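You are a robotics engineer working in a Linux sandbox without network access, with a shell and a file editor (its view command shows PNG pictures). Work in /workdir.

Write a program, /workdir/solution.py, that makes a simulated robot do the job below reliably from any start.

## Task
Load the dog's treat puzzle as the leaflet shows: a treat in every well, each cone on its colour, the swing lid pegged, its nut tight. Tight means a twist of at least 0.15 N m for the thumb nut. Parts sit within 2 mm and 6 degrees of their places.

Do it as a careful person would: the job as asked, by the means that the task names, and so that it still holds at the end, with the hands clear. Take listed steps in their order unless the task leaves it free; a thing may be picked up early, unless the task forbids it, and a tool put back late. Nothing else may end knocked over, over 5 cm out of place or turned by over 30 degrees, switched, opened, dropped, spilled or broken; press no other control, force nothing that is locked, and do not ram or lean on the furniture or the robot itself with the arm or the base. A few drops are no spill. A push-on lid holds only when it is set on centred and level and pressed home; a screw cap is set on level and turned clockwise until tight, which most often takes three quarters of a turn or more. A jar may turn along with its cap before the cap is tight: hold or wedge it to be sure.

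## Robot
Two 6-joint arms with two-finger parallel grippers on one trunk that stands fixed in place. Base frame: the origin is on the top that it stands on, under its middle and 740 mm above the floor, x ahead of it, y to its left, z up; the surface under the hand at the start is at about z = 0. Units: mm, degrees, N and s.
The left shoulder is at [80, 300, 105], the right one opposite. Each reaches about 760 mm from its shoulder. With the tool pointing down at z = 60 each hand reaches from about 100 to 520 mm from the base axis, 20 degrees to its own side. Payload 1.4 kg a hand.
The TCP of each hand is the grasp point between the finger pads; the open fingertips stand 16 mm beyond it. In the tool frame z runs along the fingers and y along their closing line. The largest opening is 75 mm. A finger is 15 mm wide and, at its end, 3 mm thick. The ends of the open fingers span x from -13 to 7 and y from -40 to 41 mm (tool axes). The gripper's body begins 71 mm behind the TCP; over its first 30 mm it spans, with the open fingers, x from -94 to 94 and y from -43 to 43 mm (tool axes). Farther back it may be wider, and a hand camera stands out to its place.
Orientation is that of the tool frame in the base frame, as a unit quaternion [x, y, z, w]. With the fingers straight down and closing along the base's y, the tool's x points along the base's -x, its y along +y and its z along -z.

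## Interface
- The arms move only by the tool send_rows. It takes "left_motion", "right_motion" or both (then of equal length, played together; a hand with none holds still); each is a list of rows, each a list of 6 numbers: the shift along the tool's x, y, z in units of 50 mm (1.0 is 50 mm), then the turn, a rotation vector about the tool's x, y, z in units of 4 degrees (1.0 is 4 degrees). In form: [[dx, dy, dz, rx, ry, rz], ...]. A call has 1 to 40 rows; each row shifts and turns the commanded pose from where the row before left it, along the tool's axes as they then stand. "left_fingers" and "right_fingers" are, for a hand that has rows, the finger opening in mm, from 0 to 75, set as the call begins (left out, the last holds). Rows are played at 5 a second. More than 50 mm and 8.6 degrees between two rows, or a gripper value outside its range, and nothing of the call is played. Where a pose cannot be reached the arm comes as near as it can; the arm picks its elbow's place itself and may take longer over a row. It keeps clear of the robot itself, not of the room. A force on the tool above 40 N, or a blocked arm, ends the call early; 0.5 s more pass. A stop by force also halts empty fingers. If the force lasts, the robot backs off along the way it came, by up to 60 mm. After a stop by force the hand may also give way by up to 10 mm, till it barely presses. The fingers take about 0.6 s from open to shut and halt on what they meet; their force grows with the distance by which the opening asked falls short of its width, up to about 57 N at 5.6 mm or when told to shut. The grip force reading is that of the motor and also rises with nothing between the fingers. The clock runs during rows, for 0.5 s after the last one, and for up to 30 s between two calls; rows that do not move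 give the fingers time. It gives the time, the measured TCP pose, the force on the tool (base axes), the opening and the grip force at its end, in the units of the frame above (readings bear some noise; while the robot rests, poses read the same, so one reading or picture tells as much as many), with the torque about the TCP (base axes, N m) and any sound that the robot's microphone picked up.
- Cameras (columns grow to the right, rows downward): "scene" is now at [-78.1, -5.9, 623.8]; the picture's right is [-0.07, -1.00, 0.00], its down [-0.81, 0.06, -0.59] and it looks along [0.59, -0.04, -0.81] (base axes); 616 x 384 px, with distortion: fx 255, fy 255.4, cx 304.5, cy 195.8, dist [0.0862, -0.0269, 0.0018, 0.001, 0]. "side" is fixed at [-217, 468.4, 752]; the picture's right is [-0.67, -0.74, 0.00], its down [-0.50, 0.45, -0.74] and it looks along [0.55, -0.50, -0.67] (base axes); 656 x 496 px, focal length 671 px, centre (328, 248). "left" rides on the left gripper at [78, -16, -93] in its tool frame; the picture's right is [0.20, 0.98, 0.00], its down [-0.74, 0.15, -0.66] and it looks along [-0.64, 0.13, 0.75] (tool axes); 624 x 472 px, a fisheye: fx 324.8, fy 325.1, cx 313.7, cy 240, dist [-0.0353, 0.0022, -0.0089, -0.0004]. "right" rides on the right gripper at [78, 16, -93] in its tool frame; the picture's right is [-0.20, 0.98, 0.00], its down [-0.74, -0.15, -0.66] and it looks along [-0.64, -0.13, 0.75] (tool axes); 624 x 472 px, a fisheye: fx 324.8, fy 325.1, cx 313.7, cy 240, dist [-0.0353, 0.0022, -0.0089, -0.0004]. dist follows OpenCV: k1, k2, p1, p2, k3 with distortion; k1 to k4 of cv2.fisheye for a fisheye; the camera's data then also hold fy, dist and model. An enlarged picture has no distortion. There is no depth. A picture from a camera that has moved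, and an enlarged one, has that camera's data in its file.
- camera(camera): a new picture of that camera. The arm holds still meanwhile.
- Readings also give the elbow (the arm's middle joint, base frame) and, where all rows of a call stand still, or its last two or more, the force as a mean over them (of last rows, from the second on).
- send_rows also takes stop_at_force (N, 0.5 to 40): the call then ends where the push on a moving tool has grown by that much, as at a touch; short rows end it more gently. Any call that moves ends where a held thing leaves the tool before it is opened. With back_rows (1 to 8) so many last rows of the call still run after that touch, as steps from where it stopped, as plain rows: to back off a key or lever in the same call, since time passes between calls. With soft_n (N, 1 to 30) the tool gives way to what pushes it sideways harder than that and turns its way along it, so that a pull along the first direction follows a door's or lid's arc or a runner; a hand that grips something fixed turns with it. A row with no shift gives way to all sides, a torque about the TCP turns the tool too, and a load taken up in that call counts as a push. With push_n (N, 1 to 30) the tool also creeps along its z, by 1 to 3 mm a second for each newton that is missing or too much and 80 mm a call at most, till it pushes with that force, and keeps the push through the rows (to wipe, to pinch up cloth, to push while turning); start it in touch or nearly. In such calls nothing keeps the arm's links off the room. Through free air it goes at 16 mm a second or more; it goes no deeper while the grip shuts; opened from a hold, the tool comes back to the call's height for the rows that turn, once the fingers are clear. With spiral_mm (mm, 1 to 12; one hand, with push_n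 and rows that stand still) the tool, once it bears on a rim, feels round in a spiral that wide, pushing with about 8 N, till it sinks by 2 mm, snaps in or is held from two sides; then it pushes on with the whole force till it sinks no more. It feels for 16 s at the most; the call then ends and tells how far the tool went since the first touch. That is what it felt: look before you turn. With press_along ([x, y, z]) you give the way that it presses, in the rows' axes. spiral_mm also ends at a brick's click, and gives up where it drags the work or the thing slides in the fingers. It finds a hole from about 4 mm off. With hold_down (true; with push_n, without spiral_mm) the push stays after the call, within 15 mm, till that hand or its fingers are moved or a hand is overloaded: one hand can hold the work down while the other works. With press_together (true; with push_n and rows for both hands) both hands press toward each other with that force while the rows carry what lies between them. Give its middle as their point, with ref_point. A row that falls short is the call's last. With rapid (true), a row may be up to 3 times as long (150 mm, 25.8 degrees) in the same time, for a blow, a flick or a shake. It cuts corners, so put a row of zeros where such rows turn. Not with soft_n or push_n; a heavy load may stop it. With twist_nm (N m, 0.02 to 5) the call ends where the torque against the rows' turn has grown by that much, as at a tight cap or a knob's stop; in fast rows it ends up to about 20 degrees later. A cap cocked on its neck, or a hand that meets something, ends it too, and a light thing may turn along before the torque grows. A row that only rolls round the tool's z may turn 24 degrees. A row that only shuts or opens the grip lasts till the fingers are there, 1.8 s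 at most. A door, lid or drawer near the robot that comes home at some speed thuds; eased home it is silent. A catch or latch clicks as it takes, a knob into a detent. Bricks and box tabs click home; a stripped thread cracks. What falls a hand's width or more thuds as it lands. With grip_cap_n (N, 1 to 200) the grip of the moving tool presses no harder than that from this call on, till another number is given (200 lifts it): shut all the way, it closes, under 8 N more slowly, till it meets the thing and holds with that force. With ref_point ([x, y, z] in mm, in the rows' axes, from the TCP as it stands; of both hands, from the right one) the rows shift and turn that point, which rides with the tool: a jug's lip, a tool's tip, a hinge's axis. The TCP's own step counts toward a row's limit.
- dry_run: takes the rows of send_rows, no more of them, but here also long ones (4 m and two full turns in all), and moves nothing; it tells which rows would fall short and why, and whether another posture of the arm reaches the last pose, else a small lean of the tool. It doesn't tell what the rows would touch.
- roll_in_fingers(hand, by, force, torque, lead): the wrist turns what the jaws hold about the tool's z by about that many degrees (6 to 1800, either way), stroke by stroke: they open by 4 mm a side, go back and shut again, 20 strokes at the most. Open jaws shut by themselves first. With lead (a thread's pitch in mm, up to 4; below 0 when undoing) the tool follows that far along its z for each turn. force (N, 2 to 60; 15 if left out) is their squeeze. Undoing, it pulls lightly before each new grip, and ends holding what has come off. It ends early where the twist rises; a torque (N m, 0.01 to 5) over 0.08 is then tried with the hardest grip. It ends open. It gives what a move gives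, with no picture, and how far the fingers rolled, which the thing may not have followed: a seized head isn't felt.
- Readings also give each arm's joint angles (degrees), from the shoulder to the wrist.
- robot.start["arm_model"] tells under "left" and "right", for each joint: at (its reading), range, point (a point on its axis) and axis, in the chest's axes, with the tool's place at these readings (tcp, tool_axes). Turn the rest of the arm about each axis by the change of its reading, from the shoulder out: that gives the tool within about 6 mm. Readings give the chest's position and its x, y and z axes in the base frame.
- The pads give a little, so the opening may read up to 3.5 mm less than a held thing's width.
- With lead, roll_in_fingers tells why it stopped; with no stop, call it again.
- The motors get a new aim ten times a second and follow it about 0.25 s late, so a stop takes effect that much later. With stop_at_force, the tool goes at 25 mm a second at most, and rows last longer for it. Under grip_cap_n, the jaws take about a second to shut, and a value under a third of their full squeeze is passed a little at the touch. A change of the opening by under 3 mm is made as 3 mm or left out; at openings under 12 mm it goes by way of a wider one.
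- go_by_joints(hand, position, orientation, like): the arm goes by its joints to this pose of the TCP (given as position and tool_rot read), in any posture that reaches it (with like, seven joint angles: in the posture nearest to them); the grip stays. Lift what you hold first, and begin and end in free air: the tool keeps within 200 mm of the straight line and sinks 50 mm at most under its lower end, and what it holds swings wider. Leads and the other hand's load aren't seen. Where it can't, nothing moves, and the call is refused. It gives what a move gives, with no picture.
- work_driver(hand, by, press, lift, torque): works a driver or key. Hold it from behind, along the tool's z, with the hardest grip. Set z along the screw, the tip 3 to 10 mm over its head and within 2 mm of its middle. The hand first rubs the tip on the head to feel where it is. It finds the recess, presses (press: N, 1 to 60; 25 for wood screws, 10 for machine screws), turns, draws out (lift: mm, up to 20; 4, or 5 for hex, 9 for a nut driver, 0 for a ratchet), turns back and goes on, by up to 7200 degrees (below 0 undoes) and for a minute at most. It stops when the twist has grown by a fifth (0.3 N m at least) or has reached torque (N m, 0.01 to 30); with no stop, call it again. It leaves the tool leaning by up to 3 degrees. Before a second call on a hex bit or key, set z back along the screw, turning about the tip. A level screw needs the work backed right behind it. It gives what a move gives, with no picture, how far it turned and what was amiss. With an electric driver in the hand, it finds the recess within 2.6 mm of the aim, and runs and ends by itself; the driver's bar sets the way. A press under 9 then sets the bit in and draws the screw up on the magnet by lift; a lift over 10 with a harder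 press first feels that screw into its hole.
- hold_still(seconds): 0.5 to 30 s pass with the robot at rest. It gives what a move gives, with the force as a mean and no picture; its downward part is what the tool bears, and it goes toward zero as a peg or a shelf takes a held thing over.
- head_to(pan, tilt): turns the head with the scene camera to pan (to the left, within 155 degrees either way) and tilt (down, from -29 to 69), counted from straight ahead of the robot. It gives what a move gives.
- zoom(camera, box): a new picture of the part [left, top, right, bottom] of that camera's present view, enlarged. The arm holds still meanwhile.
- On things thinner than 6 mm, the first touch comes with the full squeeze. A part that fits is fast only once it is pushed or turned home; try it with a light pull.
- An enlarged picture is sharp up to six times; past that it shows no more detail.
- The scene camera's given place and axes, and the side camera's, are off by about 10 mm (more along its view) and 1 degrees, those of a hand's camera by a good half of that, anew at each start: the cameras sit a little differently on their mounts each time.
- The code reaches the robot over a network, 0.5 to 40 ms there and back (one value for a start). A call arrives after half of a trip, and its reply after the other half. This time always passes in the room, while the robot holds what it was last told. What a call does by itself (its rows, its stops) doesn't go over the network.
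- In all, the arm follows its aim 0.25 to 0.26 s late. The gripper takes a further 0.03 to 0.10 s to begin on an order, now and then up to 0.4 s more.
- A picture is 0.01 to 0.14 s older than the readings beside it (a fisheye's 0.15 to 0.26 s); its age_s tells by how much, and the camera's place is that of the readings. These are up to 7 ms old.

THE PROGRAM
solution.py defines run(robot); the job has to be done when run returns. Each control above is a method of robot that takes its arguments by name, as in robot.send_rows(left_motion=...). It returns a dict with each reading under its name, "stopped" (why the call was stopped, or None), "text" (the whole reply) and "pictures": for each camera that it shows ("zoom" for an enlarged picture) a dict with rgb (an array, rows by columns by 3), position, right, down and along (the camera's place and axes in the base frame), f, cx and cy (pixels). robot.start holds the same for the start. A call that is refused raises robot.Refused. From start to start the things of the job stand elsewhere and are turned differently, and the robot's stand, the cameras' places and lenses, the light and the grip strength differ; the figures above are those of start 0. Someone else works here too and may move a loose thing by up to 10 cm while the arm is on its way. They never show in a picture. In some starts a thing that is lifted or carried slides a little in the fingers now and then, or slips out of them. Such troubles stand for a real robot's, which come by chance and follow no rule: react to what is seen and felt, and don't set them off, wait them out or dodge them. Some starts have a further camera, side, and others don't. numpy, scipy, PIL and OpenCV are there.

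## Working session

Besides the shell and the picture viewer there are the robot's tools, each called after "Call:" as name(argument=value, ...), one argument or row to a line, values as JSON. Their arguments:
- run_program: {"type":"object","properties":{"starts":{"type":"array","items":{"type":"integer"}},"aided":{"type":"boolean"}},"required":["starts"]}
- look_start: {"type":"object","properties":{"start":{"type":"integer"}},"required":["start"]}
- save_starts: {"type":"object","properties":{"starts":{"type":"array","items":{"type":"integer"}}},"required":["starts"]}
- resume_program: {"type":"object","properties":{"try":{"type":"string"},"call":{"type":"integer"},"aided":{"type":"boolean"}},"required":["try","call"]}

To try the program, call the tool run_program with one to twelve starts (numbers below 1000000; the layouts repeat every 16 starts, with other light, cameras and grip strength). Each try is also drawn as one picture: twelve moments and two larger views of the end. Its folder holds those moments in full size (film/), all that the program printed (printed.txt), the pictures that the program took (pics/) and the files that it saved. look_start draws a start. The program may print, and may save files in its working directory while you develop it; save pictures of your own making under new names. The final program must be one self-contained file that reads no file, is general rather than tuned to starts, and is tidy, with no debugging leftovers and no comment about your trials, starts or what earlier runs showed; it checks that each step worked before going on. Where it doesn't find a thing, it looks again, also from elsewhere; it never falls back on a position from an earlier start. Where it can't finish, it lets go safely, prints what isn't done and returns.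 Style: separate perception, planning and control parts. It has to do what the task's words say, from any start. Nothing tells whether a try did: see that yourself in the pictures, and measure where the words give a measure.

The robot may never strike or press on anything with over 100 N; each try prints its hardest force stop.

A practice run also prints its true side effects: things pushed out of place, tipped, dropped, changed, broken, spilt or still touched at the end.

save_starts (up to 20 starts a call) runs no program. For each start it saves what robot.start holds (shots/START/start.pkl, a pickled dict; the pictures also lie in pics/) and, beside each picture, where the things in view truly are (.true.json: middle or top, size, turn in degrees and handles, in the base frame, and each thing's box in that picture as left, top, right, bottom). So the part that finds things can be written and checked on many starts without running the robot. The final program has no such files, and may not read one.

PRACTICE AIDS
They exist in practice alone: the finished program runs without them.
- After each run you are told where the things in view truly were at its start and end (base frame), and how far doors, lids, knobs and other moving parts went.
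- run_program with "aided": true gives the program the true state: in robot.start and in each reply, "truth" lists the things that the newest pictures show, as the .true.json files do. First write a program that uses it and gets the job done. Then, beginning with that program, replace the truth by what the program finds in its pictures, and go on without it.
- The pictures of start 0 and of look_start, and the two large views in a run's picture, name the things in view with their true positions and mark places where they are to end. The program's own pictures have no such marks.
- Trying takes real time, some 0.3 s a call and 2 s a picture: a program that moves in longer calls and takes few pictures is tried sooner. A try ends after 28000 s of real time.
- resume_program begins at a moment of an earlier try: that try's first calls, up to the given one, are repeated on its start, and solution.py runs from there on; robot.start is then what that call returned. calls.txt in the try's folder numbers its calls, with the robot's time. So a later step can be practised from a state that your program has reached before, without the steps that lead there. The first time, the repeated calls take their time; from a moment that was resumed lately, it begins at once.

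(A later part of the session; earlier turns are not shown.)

```bash
cd /workdir && ls && wc -l prog/*.py && cat build.sh && cat prog/a_geometry.py prog/b_puzzle.py
```

```text
build.sh
dev.py
devtail.py
ed.py
exp
montage.py
pics
prog
prog_v1
runs
shapes.py
shots
solution.py
src
start0
tmp
trace.txt
  117 prog/a_geometry.py
  138 prog/b_puzzle.py
  435 prog/c_perception.py
  410 prog/d_planning.py
  248 prog/e_control.py
  156 prog/f_lookout.py
  205 prog/g_job.py
 1709 total
#!/bin/sh
# build.sh [final] | build.sh [experiment.py or -] [checkpoint]
cd /workdir; cat prog/[a-z]_*.py > solution.py
if [ "$1" != final ]; then
  cat devtail.py >> solution.py
  [ -f "$1" ] && cat "$1" >> solution.py
  [ -n "$2" ] && python3 -c "import sys,zlib,base64; print('_RESUME =', base64.b64encode(zlib.compress(open('$2','rb').read())))" >> solution.py
fi
(cd tmp; PYTHONPATH=..:$PYTHONPATH python3 -B -c "import solution") && wc -l solution.py
"""Loads the dog's treat puzzle: treats, swing lid, pegs, spacer, thumb nut and cones, in the leaflet's order."""
from contextlib import suppress
from dataclasses import dataclass, field, replace
from functools import partial

import cv2
import numpy as np
from scipy.ndimage import gaussian_filter1d
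from scipy.spatial.transform import Rotation

# ======================================================================================================================
# Geometry. Poses are 4 x 4 matrices; lengths are in mm and angles in degrees.
# ======================================================================================================================

UP = np.array([0.0, 0.0, 1.0])


def turn(vector):
    """The pose, or stack of poses, that turns about the origin by a rotation vector."""
    vector = np.asarray(vector, float)
    out = np.tile(np.eye(4), vector.shape[:-1] + (1, 1))
    out[..., :3, :3] = Rotation.from_rotvec(vector.reshape(-1, 3), degrees=True).as_matrix().reshape(out[..., :3, :3].shape)
    return out


def about(axis, angle):
    return turn(np.multiply.outer(angle, np.eye(3)["xyz".index(axis)]))


def shift(*vector):
    vector = np.asarray(vector[0] if len(vector) == 1 else vector, float)
    out = np.tile(np.eye(4), vector.shape[:-1] + (1, 1))
    out[..., :3, 3] = vector
    return out


def pose_of(axes, position):
    out = shift(position)
    out[:3, :3] = Rotation.from_matrix(np.asarray(axes, float).T).as_matrix()
    return out


def nudge(six):
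    return shift(six[:3]) @ turn(six[3:6])


def moved(pose, six):
    """The pose shifted, and turned about its own origin, along the axes that it is given in."""
    out = turn(six[3:6]) @ pose
    out[:3, 3] = pose[:3, 3] + six[:3]
    return out


def rotation_of(pose):
    return Rotation.from_matrix(pose[..., :3, :3]).as_rotvec(degrees=True)


def gap(target, pose):
    """The six numbers with which moved() takes the pose to the target."""
    return np.r_[target[:3, 3] - pose[:3, 3], rotation_of(target[:3, :3] @ pose[:3, :3].T)]


def between(first, last, count):
    return np.array([moved(first, gap(last, first) * k / count) for k in range(1, count + 1)])


def inv(pose):
    return np.linalg.inv(pose)


def apply(pose, points):
    return np.asarray(points, float) @ np.swapaxes(pose[..., :3, :3], -1, -2) + (
        pose[:3, 3] if pose.ndim == 2 else pose[..., None, :3, 3])


def yaw_of(pose):
    return np.degrees(np.arctan2(pose[1, 0], pose[0, 0]))


def lean_of(pose):
    return np.degrees(np.arccos(np.clip(pose[2, 2], -1, 1)))


def norm(vectors):
    return np.linalg.norm(vectors, axis=-1)


def unit(vectors):
    return vectors / (norm(vectors)[..., None] + 1e-12)


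def distance_to(points, start, end):
    """From a line segment."""
    along = np.clip((points - start) @ (end - start) / norm(end - start) ** 2, 0, 1)
    return norm(points - start - along[..., None] * (end - start))


def wrap(angle, period=360):
    return (angle + period / 2) % period - period / 2


def ramp(x, zero, one):
    return np.clip((x - zero) / (one - zero), 0, 1)


def solve(residuals, spread, scale=None, start=0.0, rounds=5):
    """Least squares, each unknown expected within its spread of zero; residuals far beyond scale are ignored."""
    prior = np.diag(1 / np.asarray(spread, float) ** 2)
    x = np.zeros(len(prior)) + start
    for _ in range(rounds):
        r = residuals(x)
        jacobian = np.stack([(residuals(x + step) - r) / 1e-3 for step in 1e-3 * np.eye(len(x))], 1)
        weight = np.ones(len(r)) if scale is None else 1 / (scale * (1 + (r / scale) ** 2)) ** 2
        x -= np.linalg.solve(jacobian.T @ (jacobian * weight[:, None]) + prior, jacobian.T @ (weight * r) + prior @ x)
    return x, residuals(x)


# ======================================================================================================================
# The puzzle. A part's origin is the middle of its foot; the board's is the middle of its top.
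# ======================================================================================================================

BOARD_SIZE, BOARD_TOP = (244.0, 156.0), 32.0
RINGS = {"red": (-75.0, -40.0), "yellow": (0.0, -40.0), "green": (75.0, -40.0)}
WELLS = (*RINGS.values(), (-48.0, 36.0), (48.0, 36.0))
WELL_RADIUS, WELL_DEPTH = 17.3, 22.5
STUD, STUD_HEIGHT, THREAD_PITCH = (0.0, 36.0), 33.0, 1.5
PEG_HOLES = ((-90.0, 36.0), (90.0, 36.0))
PEG_SHANK, CONE_SPIGOT = 24.0, 7.5
TRAY_SIZE, TRAY_FLOOR, TRAY_RIM = (260.0, 240.0), 4.0, 12.0
LEAFLET_WIDTH = 400.0


def lathed(profile, sides=48, phase=0.0):
    angles = (np.arange(sides) + phase) * 2 * np.pi / sides
    return np.vstack([np.c_[r * np.cos(angles), r * np.sin(angles), np.full(sides, z)] for r, z in profile])


def slab(length, width, corner, profile):
    """A rounded rectangle; the profile gives the inset at each height."""
    points = lathed([(corner - inset, z) for inset, z in profile], phase=0.5)
    points += np.sign(points) * [length / 2 - corner, width / 2 - corner, 0]
    return np.vstack([points, *(points[::3] * [share, 1, 1] for share in (0.2, 0.6))])


@dataclass(frozen=True, eq=False)
class Kind:
    name: str
    colour: str
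    solids: tuple           # corners of its convex pieces, the body first
    circles: tuple = ()     # (x, y, z, radius, what lies inside) on its flat top; below 0: what lies outside
    height: float = 0.0
    width: float = 0.0      # between the fingers
    waist: float = 0.0      # height of the middle of the band that the fingers hold
    grip: float = 0.0       # height of the fingertips when they come from above
    squeeze: float = 25.0   # N
    period: float = 0.0     # turn after which it offers the fingers the same faces; 0 if it is round
    rests: tuple = (0,)     # leans at which it can come to rest

    @property
    def points(self):
        return np.vstack(self.solids)

    @property
    def body(self):
        """The kind without the shank or spigot that is out of sight when it stands in a hole."""
        return self if self.period else replace(self, solids=self.solids[:1])

    def resting(self, lean):
        """Its pose at a lean, with its middle over the origin of the floor."""
        pose = about("y", lean) @ shift(0, 0, -self.height / 2)
        return shift(0, 0, -apply(pose, self.points)[:, 2].min()) @ pose


BOARD = Kind("board", "blue", (slab(*BOARD_SIZE, 24.5, [(2, -30), (0.2, -28.2), (0.2, -1.8), (2, 0)]),), (
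    *((x, y, 0, radius, colour) for colour, (x, y) in RINGS.items() for radius in (27.46, -23.25)),
    *((x, y, 0, WELL_RADIUS, "hole") for x, y in WELLS),
    *((x, y, 0, 6.4, "hole") for x, y in PEG_HOLES)))
TREAT = Kind("treat", "brown", (lathed([(11.2, 0), (12.47, 2), (12.47, 13), (11.2, 15)]),),
             height=15, width=25, waist=7.5, grip=4.5, squeeze=5, rests=(0, 90))
LID = Kind("swing lid", "orange", (slab(220, 45, 11.5, [(0.5, 0), (0, 0.5), (0, 10.5), (0.5, 11)]),),
           ((-90, 0, 11, 7.0, "hole"), (0, 0, 11, 5.6, "hole"), (90, 0, 11, 7.0, "hole")),
           height=11, width=45, waist=5.5, grip=2.5, squeeze=35, period=180)
PEG = Kind("peg", "purple", (lathed([(11, PEG_SHANK), (11, 37.7), (8, 42)]), lathed([(4.5, 0), (5.9, 2), (5.9, PEG_SHANK)])),
           height=42, width=22, waist=31, grip=26, rests=(0, 90))
SPACER = Kind("spacer", "black", (lathed([(16, 0), (16, 10)]),), height=10, width=32, waist=5, grip=2.5, rests=(0, 90))
NUT = Kind("thumb nut", "teal",
           (lathed([(20, 6), (20, 16)], 8, 0.5), lathed([(18.4, 16), (16, 21)], 8, 0.5), lathed([(12, 0), (12, 6)])),
           height=21, width=37, waist=11, grip=4, period=45, rests=(0, 90, 180))
CONES = {colour: Kind(colour + " cone", colour,
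                      (lathed([(22, CONE_SPIGOT), (21.6, 23), (19.5, 37.7), (12, 39.2), (4, 40)]),
                       lathed([(15, 0), (16.5, 1.5), (16.5, CONE_SPIGOT)])),
                      height=40, width=43, waist=19, grip=12, rests=(0, 90, 180)) for colour in RINGS}
PARTS = (TREAT, LID, PEG, SPACER, NUT, *CONES.values())


def levelled(board):
    return shift(*board[:2, 3], BOARD_TOP) @ about("z", yaw_of(board))


def aligned(kind, pose, like):
    """The same pose of a part, turned within its symmetry to be nearest to another."""
    turned = inv(pose) @ like
    angle = np.degrees(np.arctan2(turned[1, 0] - turned[0, 1], turned[0, 0] + turned[1, 1]))
    return pose @ about("z", angle - wrap(angle, kind.period) if kind.period else angle)


@dataclass(eq=False)
class Thing:
    kind: Kind
    pose: np.ndarray
    doubt: float = 0.0      # counts against taking it

    @property
    def middle(self):
        return apply(self.pose, UP * self.kind.height / 2)

    @property
    def points(self):
        return apply(self.pose, self.kind.points)

    def kin(self, others, within):
        """Those of the others that are of its kind and near it."""
        return [other for other in others if other.kind is self.kind and norm((other.middle - self.middle)[:2]) < within]


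@dataclass(eq=False)
class Place:
    """Where a part belongs, in the frame of the board."""
    kind: Kind
    xy: tuple
    seat: float         # height of the part's foot when it is home
    entry: float        # and where it may first touch on its way there
    release: float      # and where the fingers let go
    filled: bool = False

    def pose(self, board, z=None):
        return board @ shift(*self.xy, self.seat if z is None else z)

    def holds(self, pose, board):
        """Whether a part seen at this pose is home. A treat has room to lie anywhere in its well."""
        miss = gap(pose, self.pose(board))
        return norm(miss[:2]) < (6 if self.kind is TREAT else 2) and (self.kind is not LID or abs(miss[5]) < 5)


def leaflet_steps():
    """The places to be filled, step by step as the leaflet shows them."""
    lid, spacer = LID.height, LID.height + SPACER.height
    return [[Place(TREAT, xy, -WELL_DEPTH, -TREAT.grip, 0) for xy in WELLS],
            [Place(LID, STUD, 0, STUD_HEIGHT, 0)],
            [Place(PEG, xy, lid - PEG_SHANK, lid, lid - PEG_SHANK) for xy in PEG_HOLES],
            [Place(SPACER, STUD, lid, STUD_HEIGHT, lid)],
            [Place(NUT, STUD, spacer, STUD_HEIGHT, spacer)],
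            [Place(CONES[colour], xy, -CONE_SPIGOT, 0, -CONE_SPIGOT) for colour, xy in RINGS.items()]]
```

```bash
cd /workdir && cat prog/c_perception.py
```

```text
# ======================================================================================================================
# Perception
# ======================================================================================================================

# hue, its tolerance, the least saturation and the usual one
COLOURS = {"blue": (212, 16, 0.22, 0.55), "red": (2, 11, 0.33, 0.75), "yellow": (46, 11, 0.48, 0.85),
           "green": (125, 32, 0.2, 0.62), "brown": (25, 7, 0.44, 0.6), "orange": (24, 9, 0.55, 0.87),
           "purple": (270, 28, 0.25, 0.62), "teal": (180, 14, 0.3, 0.78)}
CONTRASTS = {"red": (1, 0, -1), "yellow": (0.7, 0.3, -1), "green": (0, 1, -1)}
SAMPLE = 0.5        # pixels between the samples across an edge

# How far a fit may stray from its guess: along x, y and z, and about them
UNKNOWN = (20, 20, 20, 4, 4, 10)
ON_LEVEL = (20, 20, 1.0, 0.15, 0.15, 10)
SEATED = (20, 20, 0.1, 0.05, 0.05, 30)
SQUARE = (20, 20, 1.5, 0.2, 0.2, 30)
LEANING = (20, 20, 4, 8, 8, 30)
GRIPPED = (1.5, 0.5, 1.0, 0.5, 1.0, 1.5)
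SLID = (6, 1, 6, 2, 12, 4)


class View:
    """A picture with its lens and its camera's pose."""

    def __init__(self, picture):
        self.image = np.asarray(picture["rgb"], np.float32)
        self.focal = np.array([picture["f"], picture.get("fy", picture["f"])], float)
        self.centre = np.array([picture["cx"], picture["cy"]]) - 0.5
        self.fisheye = picture.get("model") == "fisheye"
        self.distortion = picture.get("dist")
        self.pose = pose_of([picture["right"], picture["down"], picture["along"]], picture["position"])
        self.size = np.array(self.image.shape[1::-1])

    @property
    def eye(self):
        return self.pose[:3, 3]

    def _bend(self, xy):
        if self.distortion is None:
            return xy
        if self.fisheye:
            square = np.minimum(norm(xy), 1.45)[..., None] ** 2
            return xy * np.polyval([*self.distortion[3::-1], 1], square)
        k1, k2, p1, p2, k3 = self.distortion
        square = np.minimum(norm(xy) ** 2, 3)[..., None]
        return xy * np.polyval([k3, k2, k1, 1], square) + square * [p2, p1] + 2 * xy * (xy @ [p2, p1])[..., None]

    def pixels(self, points):
        local = (np.asarray(points, float) - self.eye) @ self.pose[:3, :3]
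        if self.fisheye:
            xy = unit(local[..., :2]) * np.arctan2(norm(local[..., :2]), local[..., 2])[..., None]
        else:
            xy = np.clip(local[..., :2] / np.maximum(local[..., 2:], 1e-6), -9, 9)
        return self._bend(xy) * self.focal + self.centre

    def rays(self, pixels):
        bent = (np.asarray(pixels, float) - self.centre) / self.focal
        xy = bent.copy()
        for _ in range(15):
            xy += 0.8 * (bent - self._bend(xy))
        depth = np.ones_like(xy[..., :1])
        if self.fisheye:
            xy, depth = unit(xy) * np.sin(norm(xy))[..., None], np.cos(norm(xy))[..., None]
        return unit(np.concatenate([xy, depth], -1)) @ self.pose[:3, :3].T

    def on_level(self, pixels, z):
        rays = self.rays(pixels)
        return self.eye + rays * ((z - self.eye[2]) / np.minimum(rays[..., 2:], -1e-3))

    def scale(self, point):
        """Pixels per mm at a point."""
        return self.focal[0] / norm(point - self.eye)

    def inside(self, pixels, border=5):
        return np.all((pixels > border) & (pixels < self.size - 1 - border), -1)

    def sample(self, pixels):
        at = pixels.astype(np.float32)
        return cv2.remap(self.image, at[..., 0], at[..., 1], cv2.INTER_LINEAR)

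    def cover(self, solids, grow=0):
        """The mask of what convex solids cover, grown by so many pixels."""
        mask = np.zeros(self.image.shape[:2], np.uint8)
        for solid in solids:
            cv2.fillConvexPoly(mask, cv2.convexHull(np.round(self.pixels(solid)).astype(np.int32)), 1)
        return cv2.dilate(mask, np.ones((2 * grow + 1,) * 2, np.uint8)) > 0


def hsv(rgb):
    return np.moveaxis(cv2.cvtColor(np.asarray(rgb, np.float32) / 255, cv2.COLOR_RGB2HSV), -1, 0)


def likeness(rgb, colour):
    """From 0 to 1, how much each pixel is of that colour."""
    hue, saturation, value = hsv(rgb)
    if colour == "black":
        return ramp(value, 0.3, 0.2) * ramp(value * saturation, 0.1, 0.06)
    middle, width, least, _ = COLOURS[colour]
    return (ramp(abs(wrap(hue - middle)), width + 3, width - 3) * ramp(saturation, least - 0.05, least + 0.05)
            * ramp(value, 0.04, 0.09))


# ---------------------------------------------------------------------------------------------- models fitted to edges

def ahead(rows, pixels):
    return np.roll(rows, -round(pixels / SAMPLE), axis=1)


def slope(rows):
    return gaussian_filter1d(rows, 0.85 / SAMPLE, axis=1, order=1) / SAMPLE


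def outline_strength(rows, colour, lenience):
    """How steep and how credible an edge from the colour out to anything else is, along each row of pixels.

    Glossy flanks mirror what is around them; the lenience is what an edge of the wrong colour counts for."""
    if colour == "black":
        steep = slope(rows).mean(2)
        return steep, steep / (rows.mean(2) + 15) / 0.04, np.maximum(ramp(np.ptp(ahead(rows, -3), axis=2), 30, 18), lenience)
    hue, saturation, value = hsv(gaussian_filter1d(rows, 0.8 / SAMPLE, axis=1))
    middle, _, _, usual = COLOURS[colour]
    off = abs(saturation * value / (value + 0.02) * np.exp(1j * np.radians(hue - middle)) / usual - 1)
    steep = norm(slope(rows))
    inner, outer = ahead(off, -2.5), ahead(off, 2.5)
    outermost = 0.4 + 0.6 * ramp(off[:, -4:].mean(1, keepdims=True) - outer, 0.3, 0.1)
    gate = ramp(outer - inner, 0.05, 0.2) * ramp(inner, 1.1, 0.85) * outermost
    return steep, steep / (rows.mean(2) + 25) / 0.04, np.maximum(gate, lenience)


def circle_strength(rows, colour, feature):
    """The same for an edge from a hole or a printed ring out to a top of the colour."""
    like = likeness(rows, colour)
    bright = rows[..., 2 if colour == "blue" else 0]
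    if feature == "hole":
        steep, inner = slope(bright), like if colour == "blue" else np.ones_like(like)
    else:
        steep, inner = -slope(rows @ np.float32(CONTRASTS[feature])), np.maximum(likeness(rows, feature), 0.6 * (1 - like))
    return steep, steep / (ahead(bright, 2.5) + 10) / 0.05, ahead(like, 2.5) * ahead(inner, -2)


def find_edges(view, pixels, normals, reach, strength):
    """How far along each normal the best edge lies, and whether there is one."""
    steps = np.arange(-reach - 4, reach + 4.01, SAMPLE)
    line = pixels[:, None] + normals[:, None] * steps[:, None]
    across = normals[:, None, ::-1] * [-0.8, 0.8]
    steep, contrast, gate = strength(sum(view.sample(line + k * across) for k in (-1, 0, 1)) / 3)
    before, after = ahead(steep, -SAMPLE), ahead(steep, SAMPLE)
    score = np.minimum(contrast, 1 + 0.03 * contrast) * gate * ((steep >= before) & (steep > after))
    score = score * (abs(steps) <= reach) * (1 - 0.4 * abs(steps) / reach)
    best = np.arange(len(pixels)), score.argmax(1)
    between = 0.5 * (before - after)[best] / np.minimum((before - 2 * steep + after)[best], -1e-6)
    return steps[best[1]] + SAMPLE * np.clip(between, -1, 1), score[best] > 0.3


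def outline(view, pose, solids):
    """Points on the outline of convex solids, each with a neighbour along it and one toward the inside."""
    eye, corners = apply(inv(pose), view.eye), np.vstack(solids)
    forward = unit(np.clip(eye, corners.min(0), corners.max(0)) - eye)
    right = unit(np.cross(np.eye(3)[abs(forward).argmin()], forward))

    def flat(points):
        local = (points - eye) @ np.array([right, np.cross(forward, right), forward]).T
        return np.float32(1000 * local[:, :2] / np.maximum(local[:, 2:], 1))

    hulls = [solid[cv2.convexHull(flat(solid), returnPoints=False).ravel()] for solid in solids]
    out = []
    for hull in hulls:
        loop = np.vstack([hull, hull[:1]])
        run = np.r_[0, np.cumsum(norm(np.diff(loop, axis=0)))]
        count = int(11 * np.sqrt(run[-1]))
        at = (np.arange(count) + 0.5) / count * run[-1]
        edge = np.searchsorted(run, at) - 1
        along = loop[edge + 1] - loop[edge]
        points = loop[edge] + along * ((at - run[edge]) / np.diff(run)[edge])[:, None]
        free = np.ones(count, bool)
        for other in (flat(other) for other in hulls if other is not hull):
            free &= [cv2.pointPolygonTest(other, point.tolist(), True) < -2 for point in flat(points)]
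        out.append(np.stack([points, points + 0.1 * unit(along), points + 0.02 * (hull.mean(0) - points)])[:, free])
    return np.concatenate(out, 1)


def circle(x, y, z, radius):
    """The same three sets of points for a circle; with a radius below 0 its outside counts as the inside."""
    out = lathed([(1, 0)], int(20 + abs(radius)))
    points = out * abs(radius) + [x, y, z]
    return np.stack([points, points + 0.1 * np.cross(UP, out), points - 0.1 * np.sign(radius) * out])


def match_edges(view, kind, pose, reach, hidden=None, lenience=0.0):
    """Model points with the pixel and normal of the edge found for each, and how many were looked for."""
    groups = [(circle(*where), partial(circle_strength, colour=kind.colour, feature=feature))
              for *where, feature in kind.circles]
    if kind.solids:
        groups.append((outline(view, pose, kind.solids), partial(outline_strength, colour=kind.colour, lenience=lenience)))
    found, sought = [np.zeros((0, 7))], 0
    for points, strength in groups:
        pixels, along, inward = view.pixels(apply(pose, points))
        normals = unit((along - pixels)[:, ::-1] * [1, -1])
        normals *= np.sign(np.sum(normals * (pixels - inward), 1))[:, None]
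        seen = view.inside(pixels)
        if hidden is not None:
            seen[seen] = ~hidden[tuple(np.round(pixels[seen]).astype(int).T[::-1])]
        if seen.any():
            offset, there = find_edges(view, pixels[seen], normals[seen], reach, strength)
            found.append(np.c_[points[0, seen], pixels[seen] + offset[:, None] * normals[seen], normals[seen]][there])
            sought += seen.sum()
    return np.vstack(found), sought


@dataclass
class Fit:
    pose: np.ndarray
    edges: int      # edge points that agree with the pose
    share: float    # their share of those looked for

    @property
    def merit(self):
        return self.share * np.sqrt(self.edges)


def fit(view, kind, guess, spread, reach, hidden=None, pivot=None, lenience=0.0):
    """Moves a model from the guess onto the picture's edges, looking for them up to reach mm away.

    The spreads hold for shifts along and turns about the axes of the pivot, by default the table's at its middle."""
    pivot = shift(Thing(kind, guess).middle) if pivot is None else pivot
    scale = view.scale(pivot[:3, 3])
    local, x = inv(pivot) @ guess, np.zeros(6)
    finest = max(2.5, 0.5 * scale)
    widest = max(finest, reach * scale)
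    for reach in np.geomspace(widest, finest, 3 + int(1.5 * np.log2(widest / finest))):
        found, sought = match_edges(view, kind, pivot @ nudge(x) @ local, reach, hidden, lenience)

        def misses(x):
            return np.sum((view.pixels(apply(pivot @ nudge(x) @ local, found[:, :3])) - found[:, 3:5]) * found[:, 5:], 1)

        x, left = solve(misses, spread, scale=0.4 * reach, start=x, rounds=4)
    edges = int(np.sum(abs(left) < max(0.8, 0.25 * scale)))
    return Fit(pivot @ nudge(x) @ local, edges, edges / max(sought, 1))


def best_fit(view, kind, trials, hidden, **options):
    """The pose from the best of the trials (guess, spread, reach); a later one has to be clearly better."""
    best = Fit(None, 0, 0.0)
    for trial in trials:
        result = fit(view, kind, *trial, hidden, **options)
        best = result if result.merit > 1.1 * best.merit else best
        if best.share > 0.9 and best.edges >= 40:
            break
    return best.pose if best.share >= 0.55 and best.edges >= 25 else None


# ------------------------------------------------------------------------------------------------ searching the table

class Plan:
    """A picture as seen from above on one level, within a box (x from, x to, y from, y to)."""
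    CELL = 2.5

    def __init__(self, view, box, z):
        self.z = z
        self.x, self.y = np.meshgrid(np.arange(*box[:2], self.CELL), np.arange(*box[2:], self.CELL), indexing="ij")
        pixels = view.pixels(np.dstack([self.x, self.y, np.full_like(self.x, z)]))
        self.image, self.seen = view.sample(pixels), view.inside(pixels)

    def within(self, pose, size):
        local = apply(inv(pose), np.dstack([self.x, self.y, self.x * 0]))
        return np.all(abs(local[..., :2]) < np.divide(size, 2), -1)

    def search(self, layers, template, radius, yaws, allowed=True):
        """The pose at which template(u, v), one weight for each layer, scores best."""
        half = int(radius / self.CELL)
        grid = np.dstack(np.mgrid[-half:half + 1, -half:half + 1]) * self.CELL
        layers = [np.pad(np.float32(layer * self.seen), half) for layer in layers]
        best = None, -np.inf
        for yaw in yaws:
            weights = template(*np.moveaxis(grid @ about("z", yaw)[:2, :2], -1, 0))
            score = sum(cv2.matchTemplate(layer, np.float32(weight), cv2.TM_CCORR) for layer, weight in zip(layers, weights))
            at = np.unravel_index(np.where(allowed, score, -np.inf).argmax(), score.shape)
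            if score[at] > best[1]:
                best = shift(self.x[at], self.y[at], self.z) @ about("z", yaw), score[at]
        return best[0]


def search_board(view, box):
    plan = Plan(view, box, BOARD_TOP)
    blue, brightness = likeness(plan.image, "blue"), plan.image[..., 2]
    holes = blue * ramp(brightness / (cv2.morphologyEx(brightness, cv2.MORPH_CLOSE, np.ones((17, 17))) + 1), 0.8, 0.55)
    pale = (1 - blue) * ramp(plan.image[..., 0], 50, 90) * ramp(np.ptp(plan.image, axis=2) / (plan.image.max(2) + 1), 0.5, 0.4)

    def template(u, v):
        top = (abs(u) < BOARD_SIZE[0] / 2) & (abs(v) < BOARD_SIZE[1] / 2)
        wells = sum(np.hypot(u - x, v - y) < WELL_RADIUS for x, y in WELLS)
        lid = (abs(u) < 110) & (abs(v - STUD[1]) < 22)
        return [0.15 * top, -0.25 * top, wells, 0.3 * lid,
                *(5.0 * (abs(np.hypot(u - x, v - y) - 25.5) < 3.5) for x, y in RINGS.values())]

    layers = [blue, pale, holes, likeness(plan.image, "orange"), *(likeness(plan.image, colour) for colour in RINGS)]
    return plan.search([cv2.GaussianBlur(layer, (0, 0), 1) for layer in layers], template, 148, np.arange(0, 360, 6))


def search_furniture(view, box, board):
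    """The middle of the leaflet's foot, its x pointing away from the robot, and the two trays."""
    plan = Plan(view, box, TRAY_RIM / 2)
    light = cv2.GaussianBlur(np.log(plan.image.mean(2) + 15), (0, 0), 0.7)
    along_x, along_y = np.gradient(light)
    clear = ~plan.within(board @ shift(0, 0, -BOARD_TOP), np.add(BOARD_SIZE, 30))
    busy = ramp(np.hypot(along_x, along_y), 0.01, 0.06) * clear
    ink = clear * ramp(cv2.morphologyEx(light, cv2.MORPH_BLACKHAT, np.ones((9, 9))), 0.1, 0.4)
    pictured = clear * likeness(plan.image, "blue")

    def sheet(u, v):
        wide = abs(v) < LEAFLET_WIDTH / 2
        return [10.0 * wide * (abs(u) < 3), wide * (u > 10) * (u < 150) - 1.0 * wide * (u < 0) * (u > -25),
                wide * (u > 15) * (u < 130) * 0.5 - 2.0 * wide * (u < 5) * (u > -100)]

    leaflet = plan.search([ramp(along_x, 0.005, 0.04) * clear, ink, pictured], sheet, 250, np.arange(-20, 21, 2),
                          (plan.x > board[0, 3]) & (abs(plan.y) < 400))
    busy *= ~plan.within(leaflet @ shift(250, 0, 0), (510, LEAFLET_WIDTH + 150))

    def rim(u, v):
        out = np.maximum(abs(u) - TRAY_SIZE[0] / 2, abs(v) - TRAY_SIZE[1] / 2)
        return [1.0 * (abs(out + 2) < 4) - 0.5 * (abs(abs(out + 2) - 13) < 4)]

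    trays = []
    for _ in range(2):
        trays.append(plan.search([busy], rim, 200, np.arange(0, 180, 2), (plan.x > 150) & (plan.x < 520)))
        busy *= ~plan.within(trays[-1], np.add(TRAY_SIZE, 10))
    return leaflet, trays


def centroid(polygon):
    moments = cv2.moments(polygon)
    return np.float32([moments["m10"], moments["m01"]]) / moments["m00"]


def find_parts(view, kind, level):
    """For each patch with a kind's colour and size: the resting poses that may explain it, each with its agreement.

    level(point) is the height of the floor there."""
    mask = np.uint8(likeness(cv2.GaussianBlur(view.image, (0, 0), 1), kind.colour) > 0.5)
    _, labels, patches, centres = cv2.connectedComponentsWithStats(cv2.morphologyEx(mask, cv2.MORPH_OPEN, np.ones((3, 3))))
    found = []
    for label, (left, top, wide, high, area) in enumerate(patches):
        if label == 0 or area < 25 or not view.inside(np.array([[left, top], [left + wide, top + high]]), 0).all():
            continue
        rows, columns = np.nonzero(labels[top:top + high, left:left + wide] == label)
        hull = cv2.convexHull(np.float32(np.c_[columns + left, rows + top]))
        spanned, floor = cv2.contourArea(hull) + 1, level(view.on_level(centres[label], kind.waist))
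        if not 8 < np.ptp(view.on_level(hull[:, 0], floor + kind.waist), axis=0).max() < 2 * np.ptp(kind.points):
            continue
        readings = []
        for lean in kind.rests:
            rest, points = kind.resting(lean), (kind if lean else kind.body).points
            footprint = view.on_level(hull[:, 0], floor + apply(rest, points)[:, 2].mean())
            (x, y), (length, width), yaw = cv2.minAreaRect(np.float32(footprint[:, :2]))
            for spin in range(0, 360, 30) if lean == 90 else [yaw if length > width else yaw + 90]:
                pose = shift(x, y, floor) @ about("z", spin) @ rest
                expected = cv2.convexHull(np.float32(view.pixels(apply(pose, points))))
                offset = centroid(hull) - centroid(expected)
                overlap = cv2.intersectConvexConvex(expected + offset, hull)[0]
                pose = shift(np.subtract(*view.on_level([centroid(hull), centroid(expected)], floor + kind.waist))) @ pose
                agreement = overlap / (spanned + cv2.contourArea(expected) - overlap) * min(1, area / spanned)
                readings.append((agreement - 0.1 * bool(lean), pose))
        readings.sort(key=lambda reading: -reading[0])
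        if readings[0][0] > 0.4:
            found.append(readings)
    return found


def locate_board(view, guess, spread, hidden=False, cargo=()):
    """The board's pose, near the guess or else up to 150 mm from it; the cargo is the solids that stand on it."""
    def attempt(pose, reach):
        return fit(view, BOARD, pose, spread, reach, view.cover([apply(pose, solid) for solid in cargo], 3) | hidden)

    best = attempt(guess, 6)
    if best.share < 0.65 or best.edges < 80:
        x, y = guess[:2, 3]
        elsewhere = attempt(attempt(search_board(view, (x - 290, x + 290, y - 290, y + 290)), 10).pose, 3)
        best = max(best, attempt(best.pose, 3), elsewhere, key=lambda result: result.merit)
    return best.pose if best.share >= 0.45 and best.edges >= 60 else None


def locate_resting(view, kind, guesses, hidden):
    """A part that rests squarely in one of the guessed poses, or else leans on something."""
    if kind is NUT:
        guesses = [about_own_upright(guess, angle) for guess in guesses for angle in (0, 15, -15)]
    trials = [(guess, spread, kind.width / 4) for spread in (SQUARE, LEANING) for guess in guesses]
    return best_fit(view, kind.body if kind is PEG and lean_of(guesses[0]) < 30 else kind, trials, hidden)


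def about_own_upright(pose, angle):
    return moved(pose, np.r_[np.zeros(5), angle])


def locate_held(view, kind, guess, pinch, hidden):
    """A part between the fingers; it may have slid along them or swung about the pinch."""
    slides = [(0, 0, 0), (0, 5, 0), (5, 0, 0), (-5, 0, 0), (0, 0, 14), (0, 0, -14)]
    trials = [(pinch @ nudge([x, 0, z, 0, swing, 0]) @ inv(pinch) @ guess, SLID, 5) for x, z, swing in slides]
    return best_fit(view, kind, [(guess, GRIPPED, 2.5), *trials], hidden, pivot=pinch, lenience=0.4)


def locate_placed(view, place, board, hidden):
    """A part at or near its place, taken to be as low as its seat."""
    kind, guess = place.kind, place.pose(board)
    if kind is TREAT:
        hidden = hidden | ~view.cover([apply(place.pose(board, 0), lathed([(WELL_RADIUS - 1, 0)]))])
    guesses = [guess @ about("z", angle) for angle in ((0, 15, -15) if kind is NUT else [0])]
    return best_fit(view, kind.body, [(guess, SEATED, 5) for guess in guesses], hidden)


def lid_offset(view, place, board, hidden):
    """How far the lid's hole is off a peg's place, as the lid may have swung aside."""
    guess = board @ shift(*STUD, 0)
    around = view.cover([apply(place.pose(board, LID.height), lathed([(17, 0)]))])
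    result = fit(view, replace(LID, solids=()), guess, (9, 9, 0.01, 0.01, 0.01, 0.01), 9, hidden | ~around)
    return gap(result.pose, guess)[:3] * (result.edges >= 10)


def find_fingertips(views, mount):
    """The pixels of the open fingertips, from pictures of one hand camera with different backgrounds."""
    brightest = np.max([cv2.GaussianBlur(view.image.max(2), (0, 0), 0.6) for view in views], 0)
    tool, fine, half = views[0].pose @ inv(mount), 4, 48
    tips = []
    for side in (-1, 1):
        guess, beyond = views[0].pixels(apply(tool, [[0, side * 38.5, 16], [0, side * 38.5, 17]]))
        outward, corner = unit(beyond - guess), np.round(guess).astype(int) - half
        patch = brightest[corner[1]:corner[1] + 2 * half, corner[0]:corner[0] + 2 * half]
        patch = cv2.resize(patch, None, fx=fine, fy=fine, interpolation=cv2.INTER_CUBIC)
        _, labels, sizes, _ = cv2.connectedComponentsWithStats(np.uint8(patch < np.percentile(patch, [4, 75]).mean()))
        finger = (np.argwhere(labels == 1 + sizes[1:, 4].argmax())[:, ::-1] + 0.5) / fine - 0.5 + corner
        end = np.sort(finger @ outward)[-6:].mean()
        middle = finger[finger @ outward > end - 3].mean(0)
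        tips.append(middle + outward * (end - middle @ outward))
    return np.array(tips)
```

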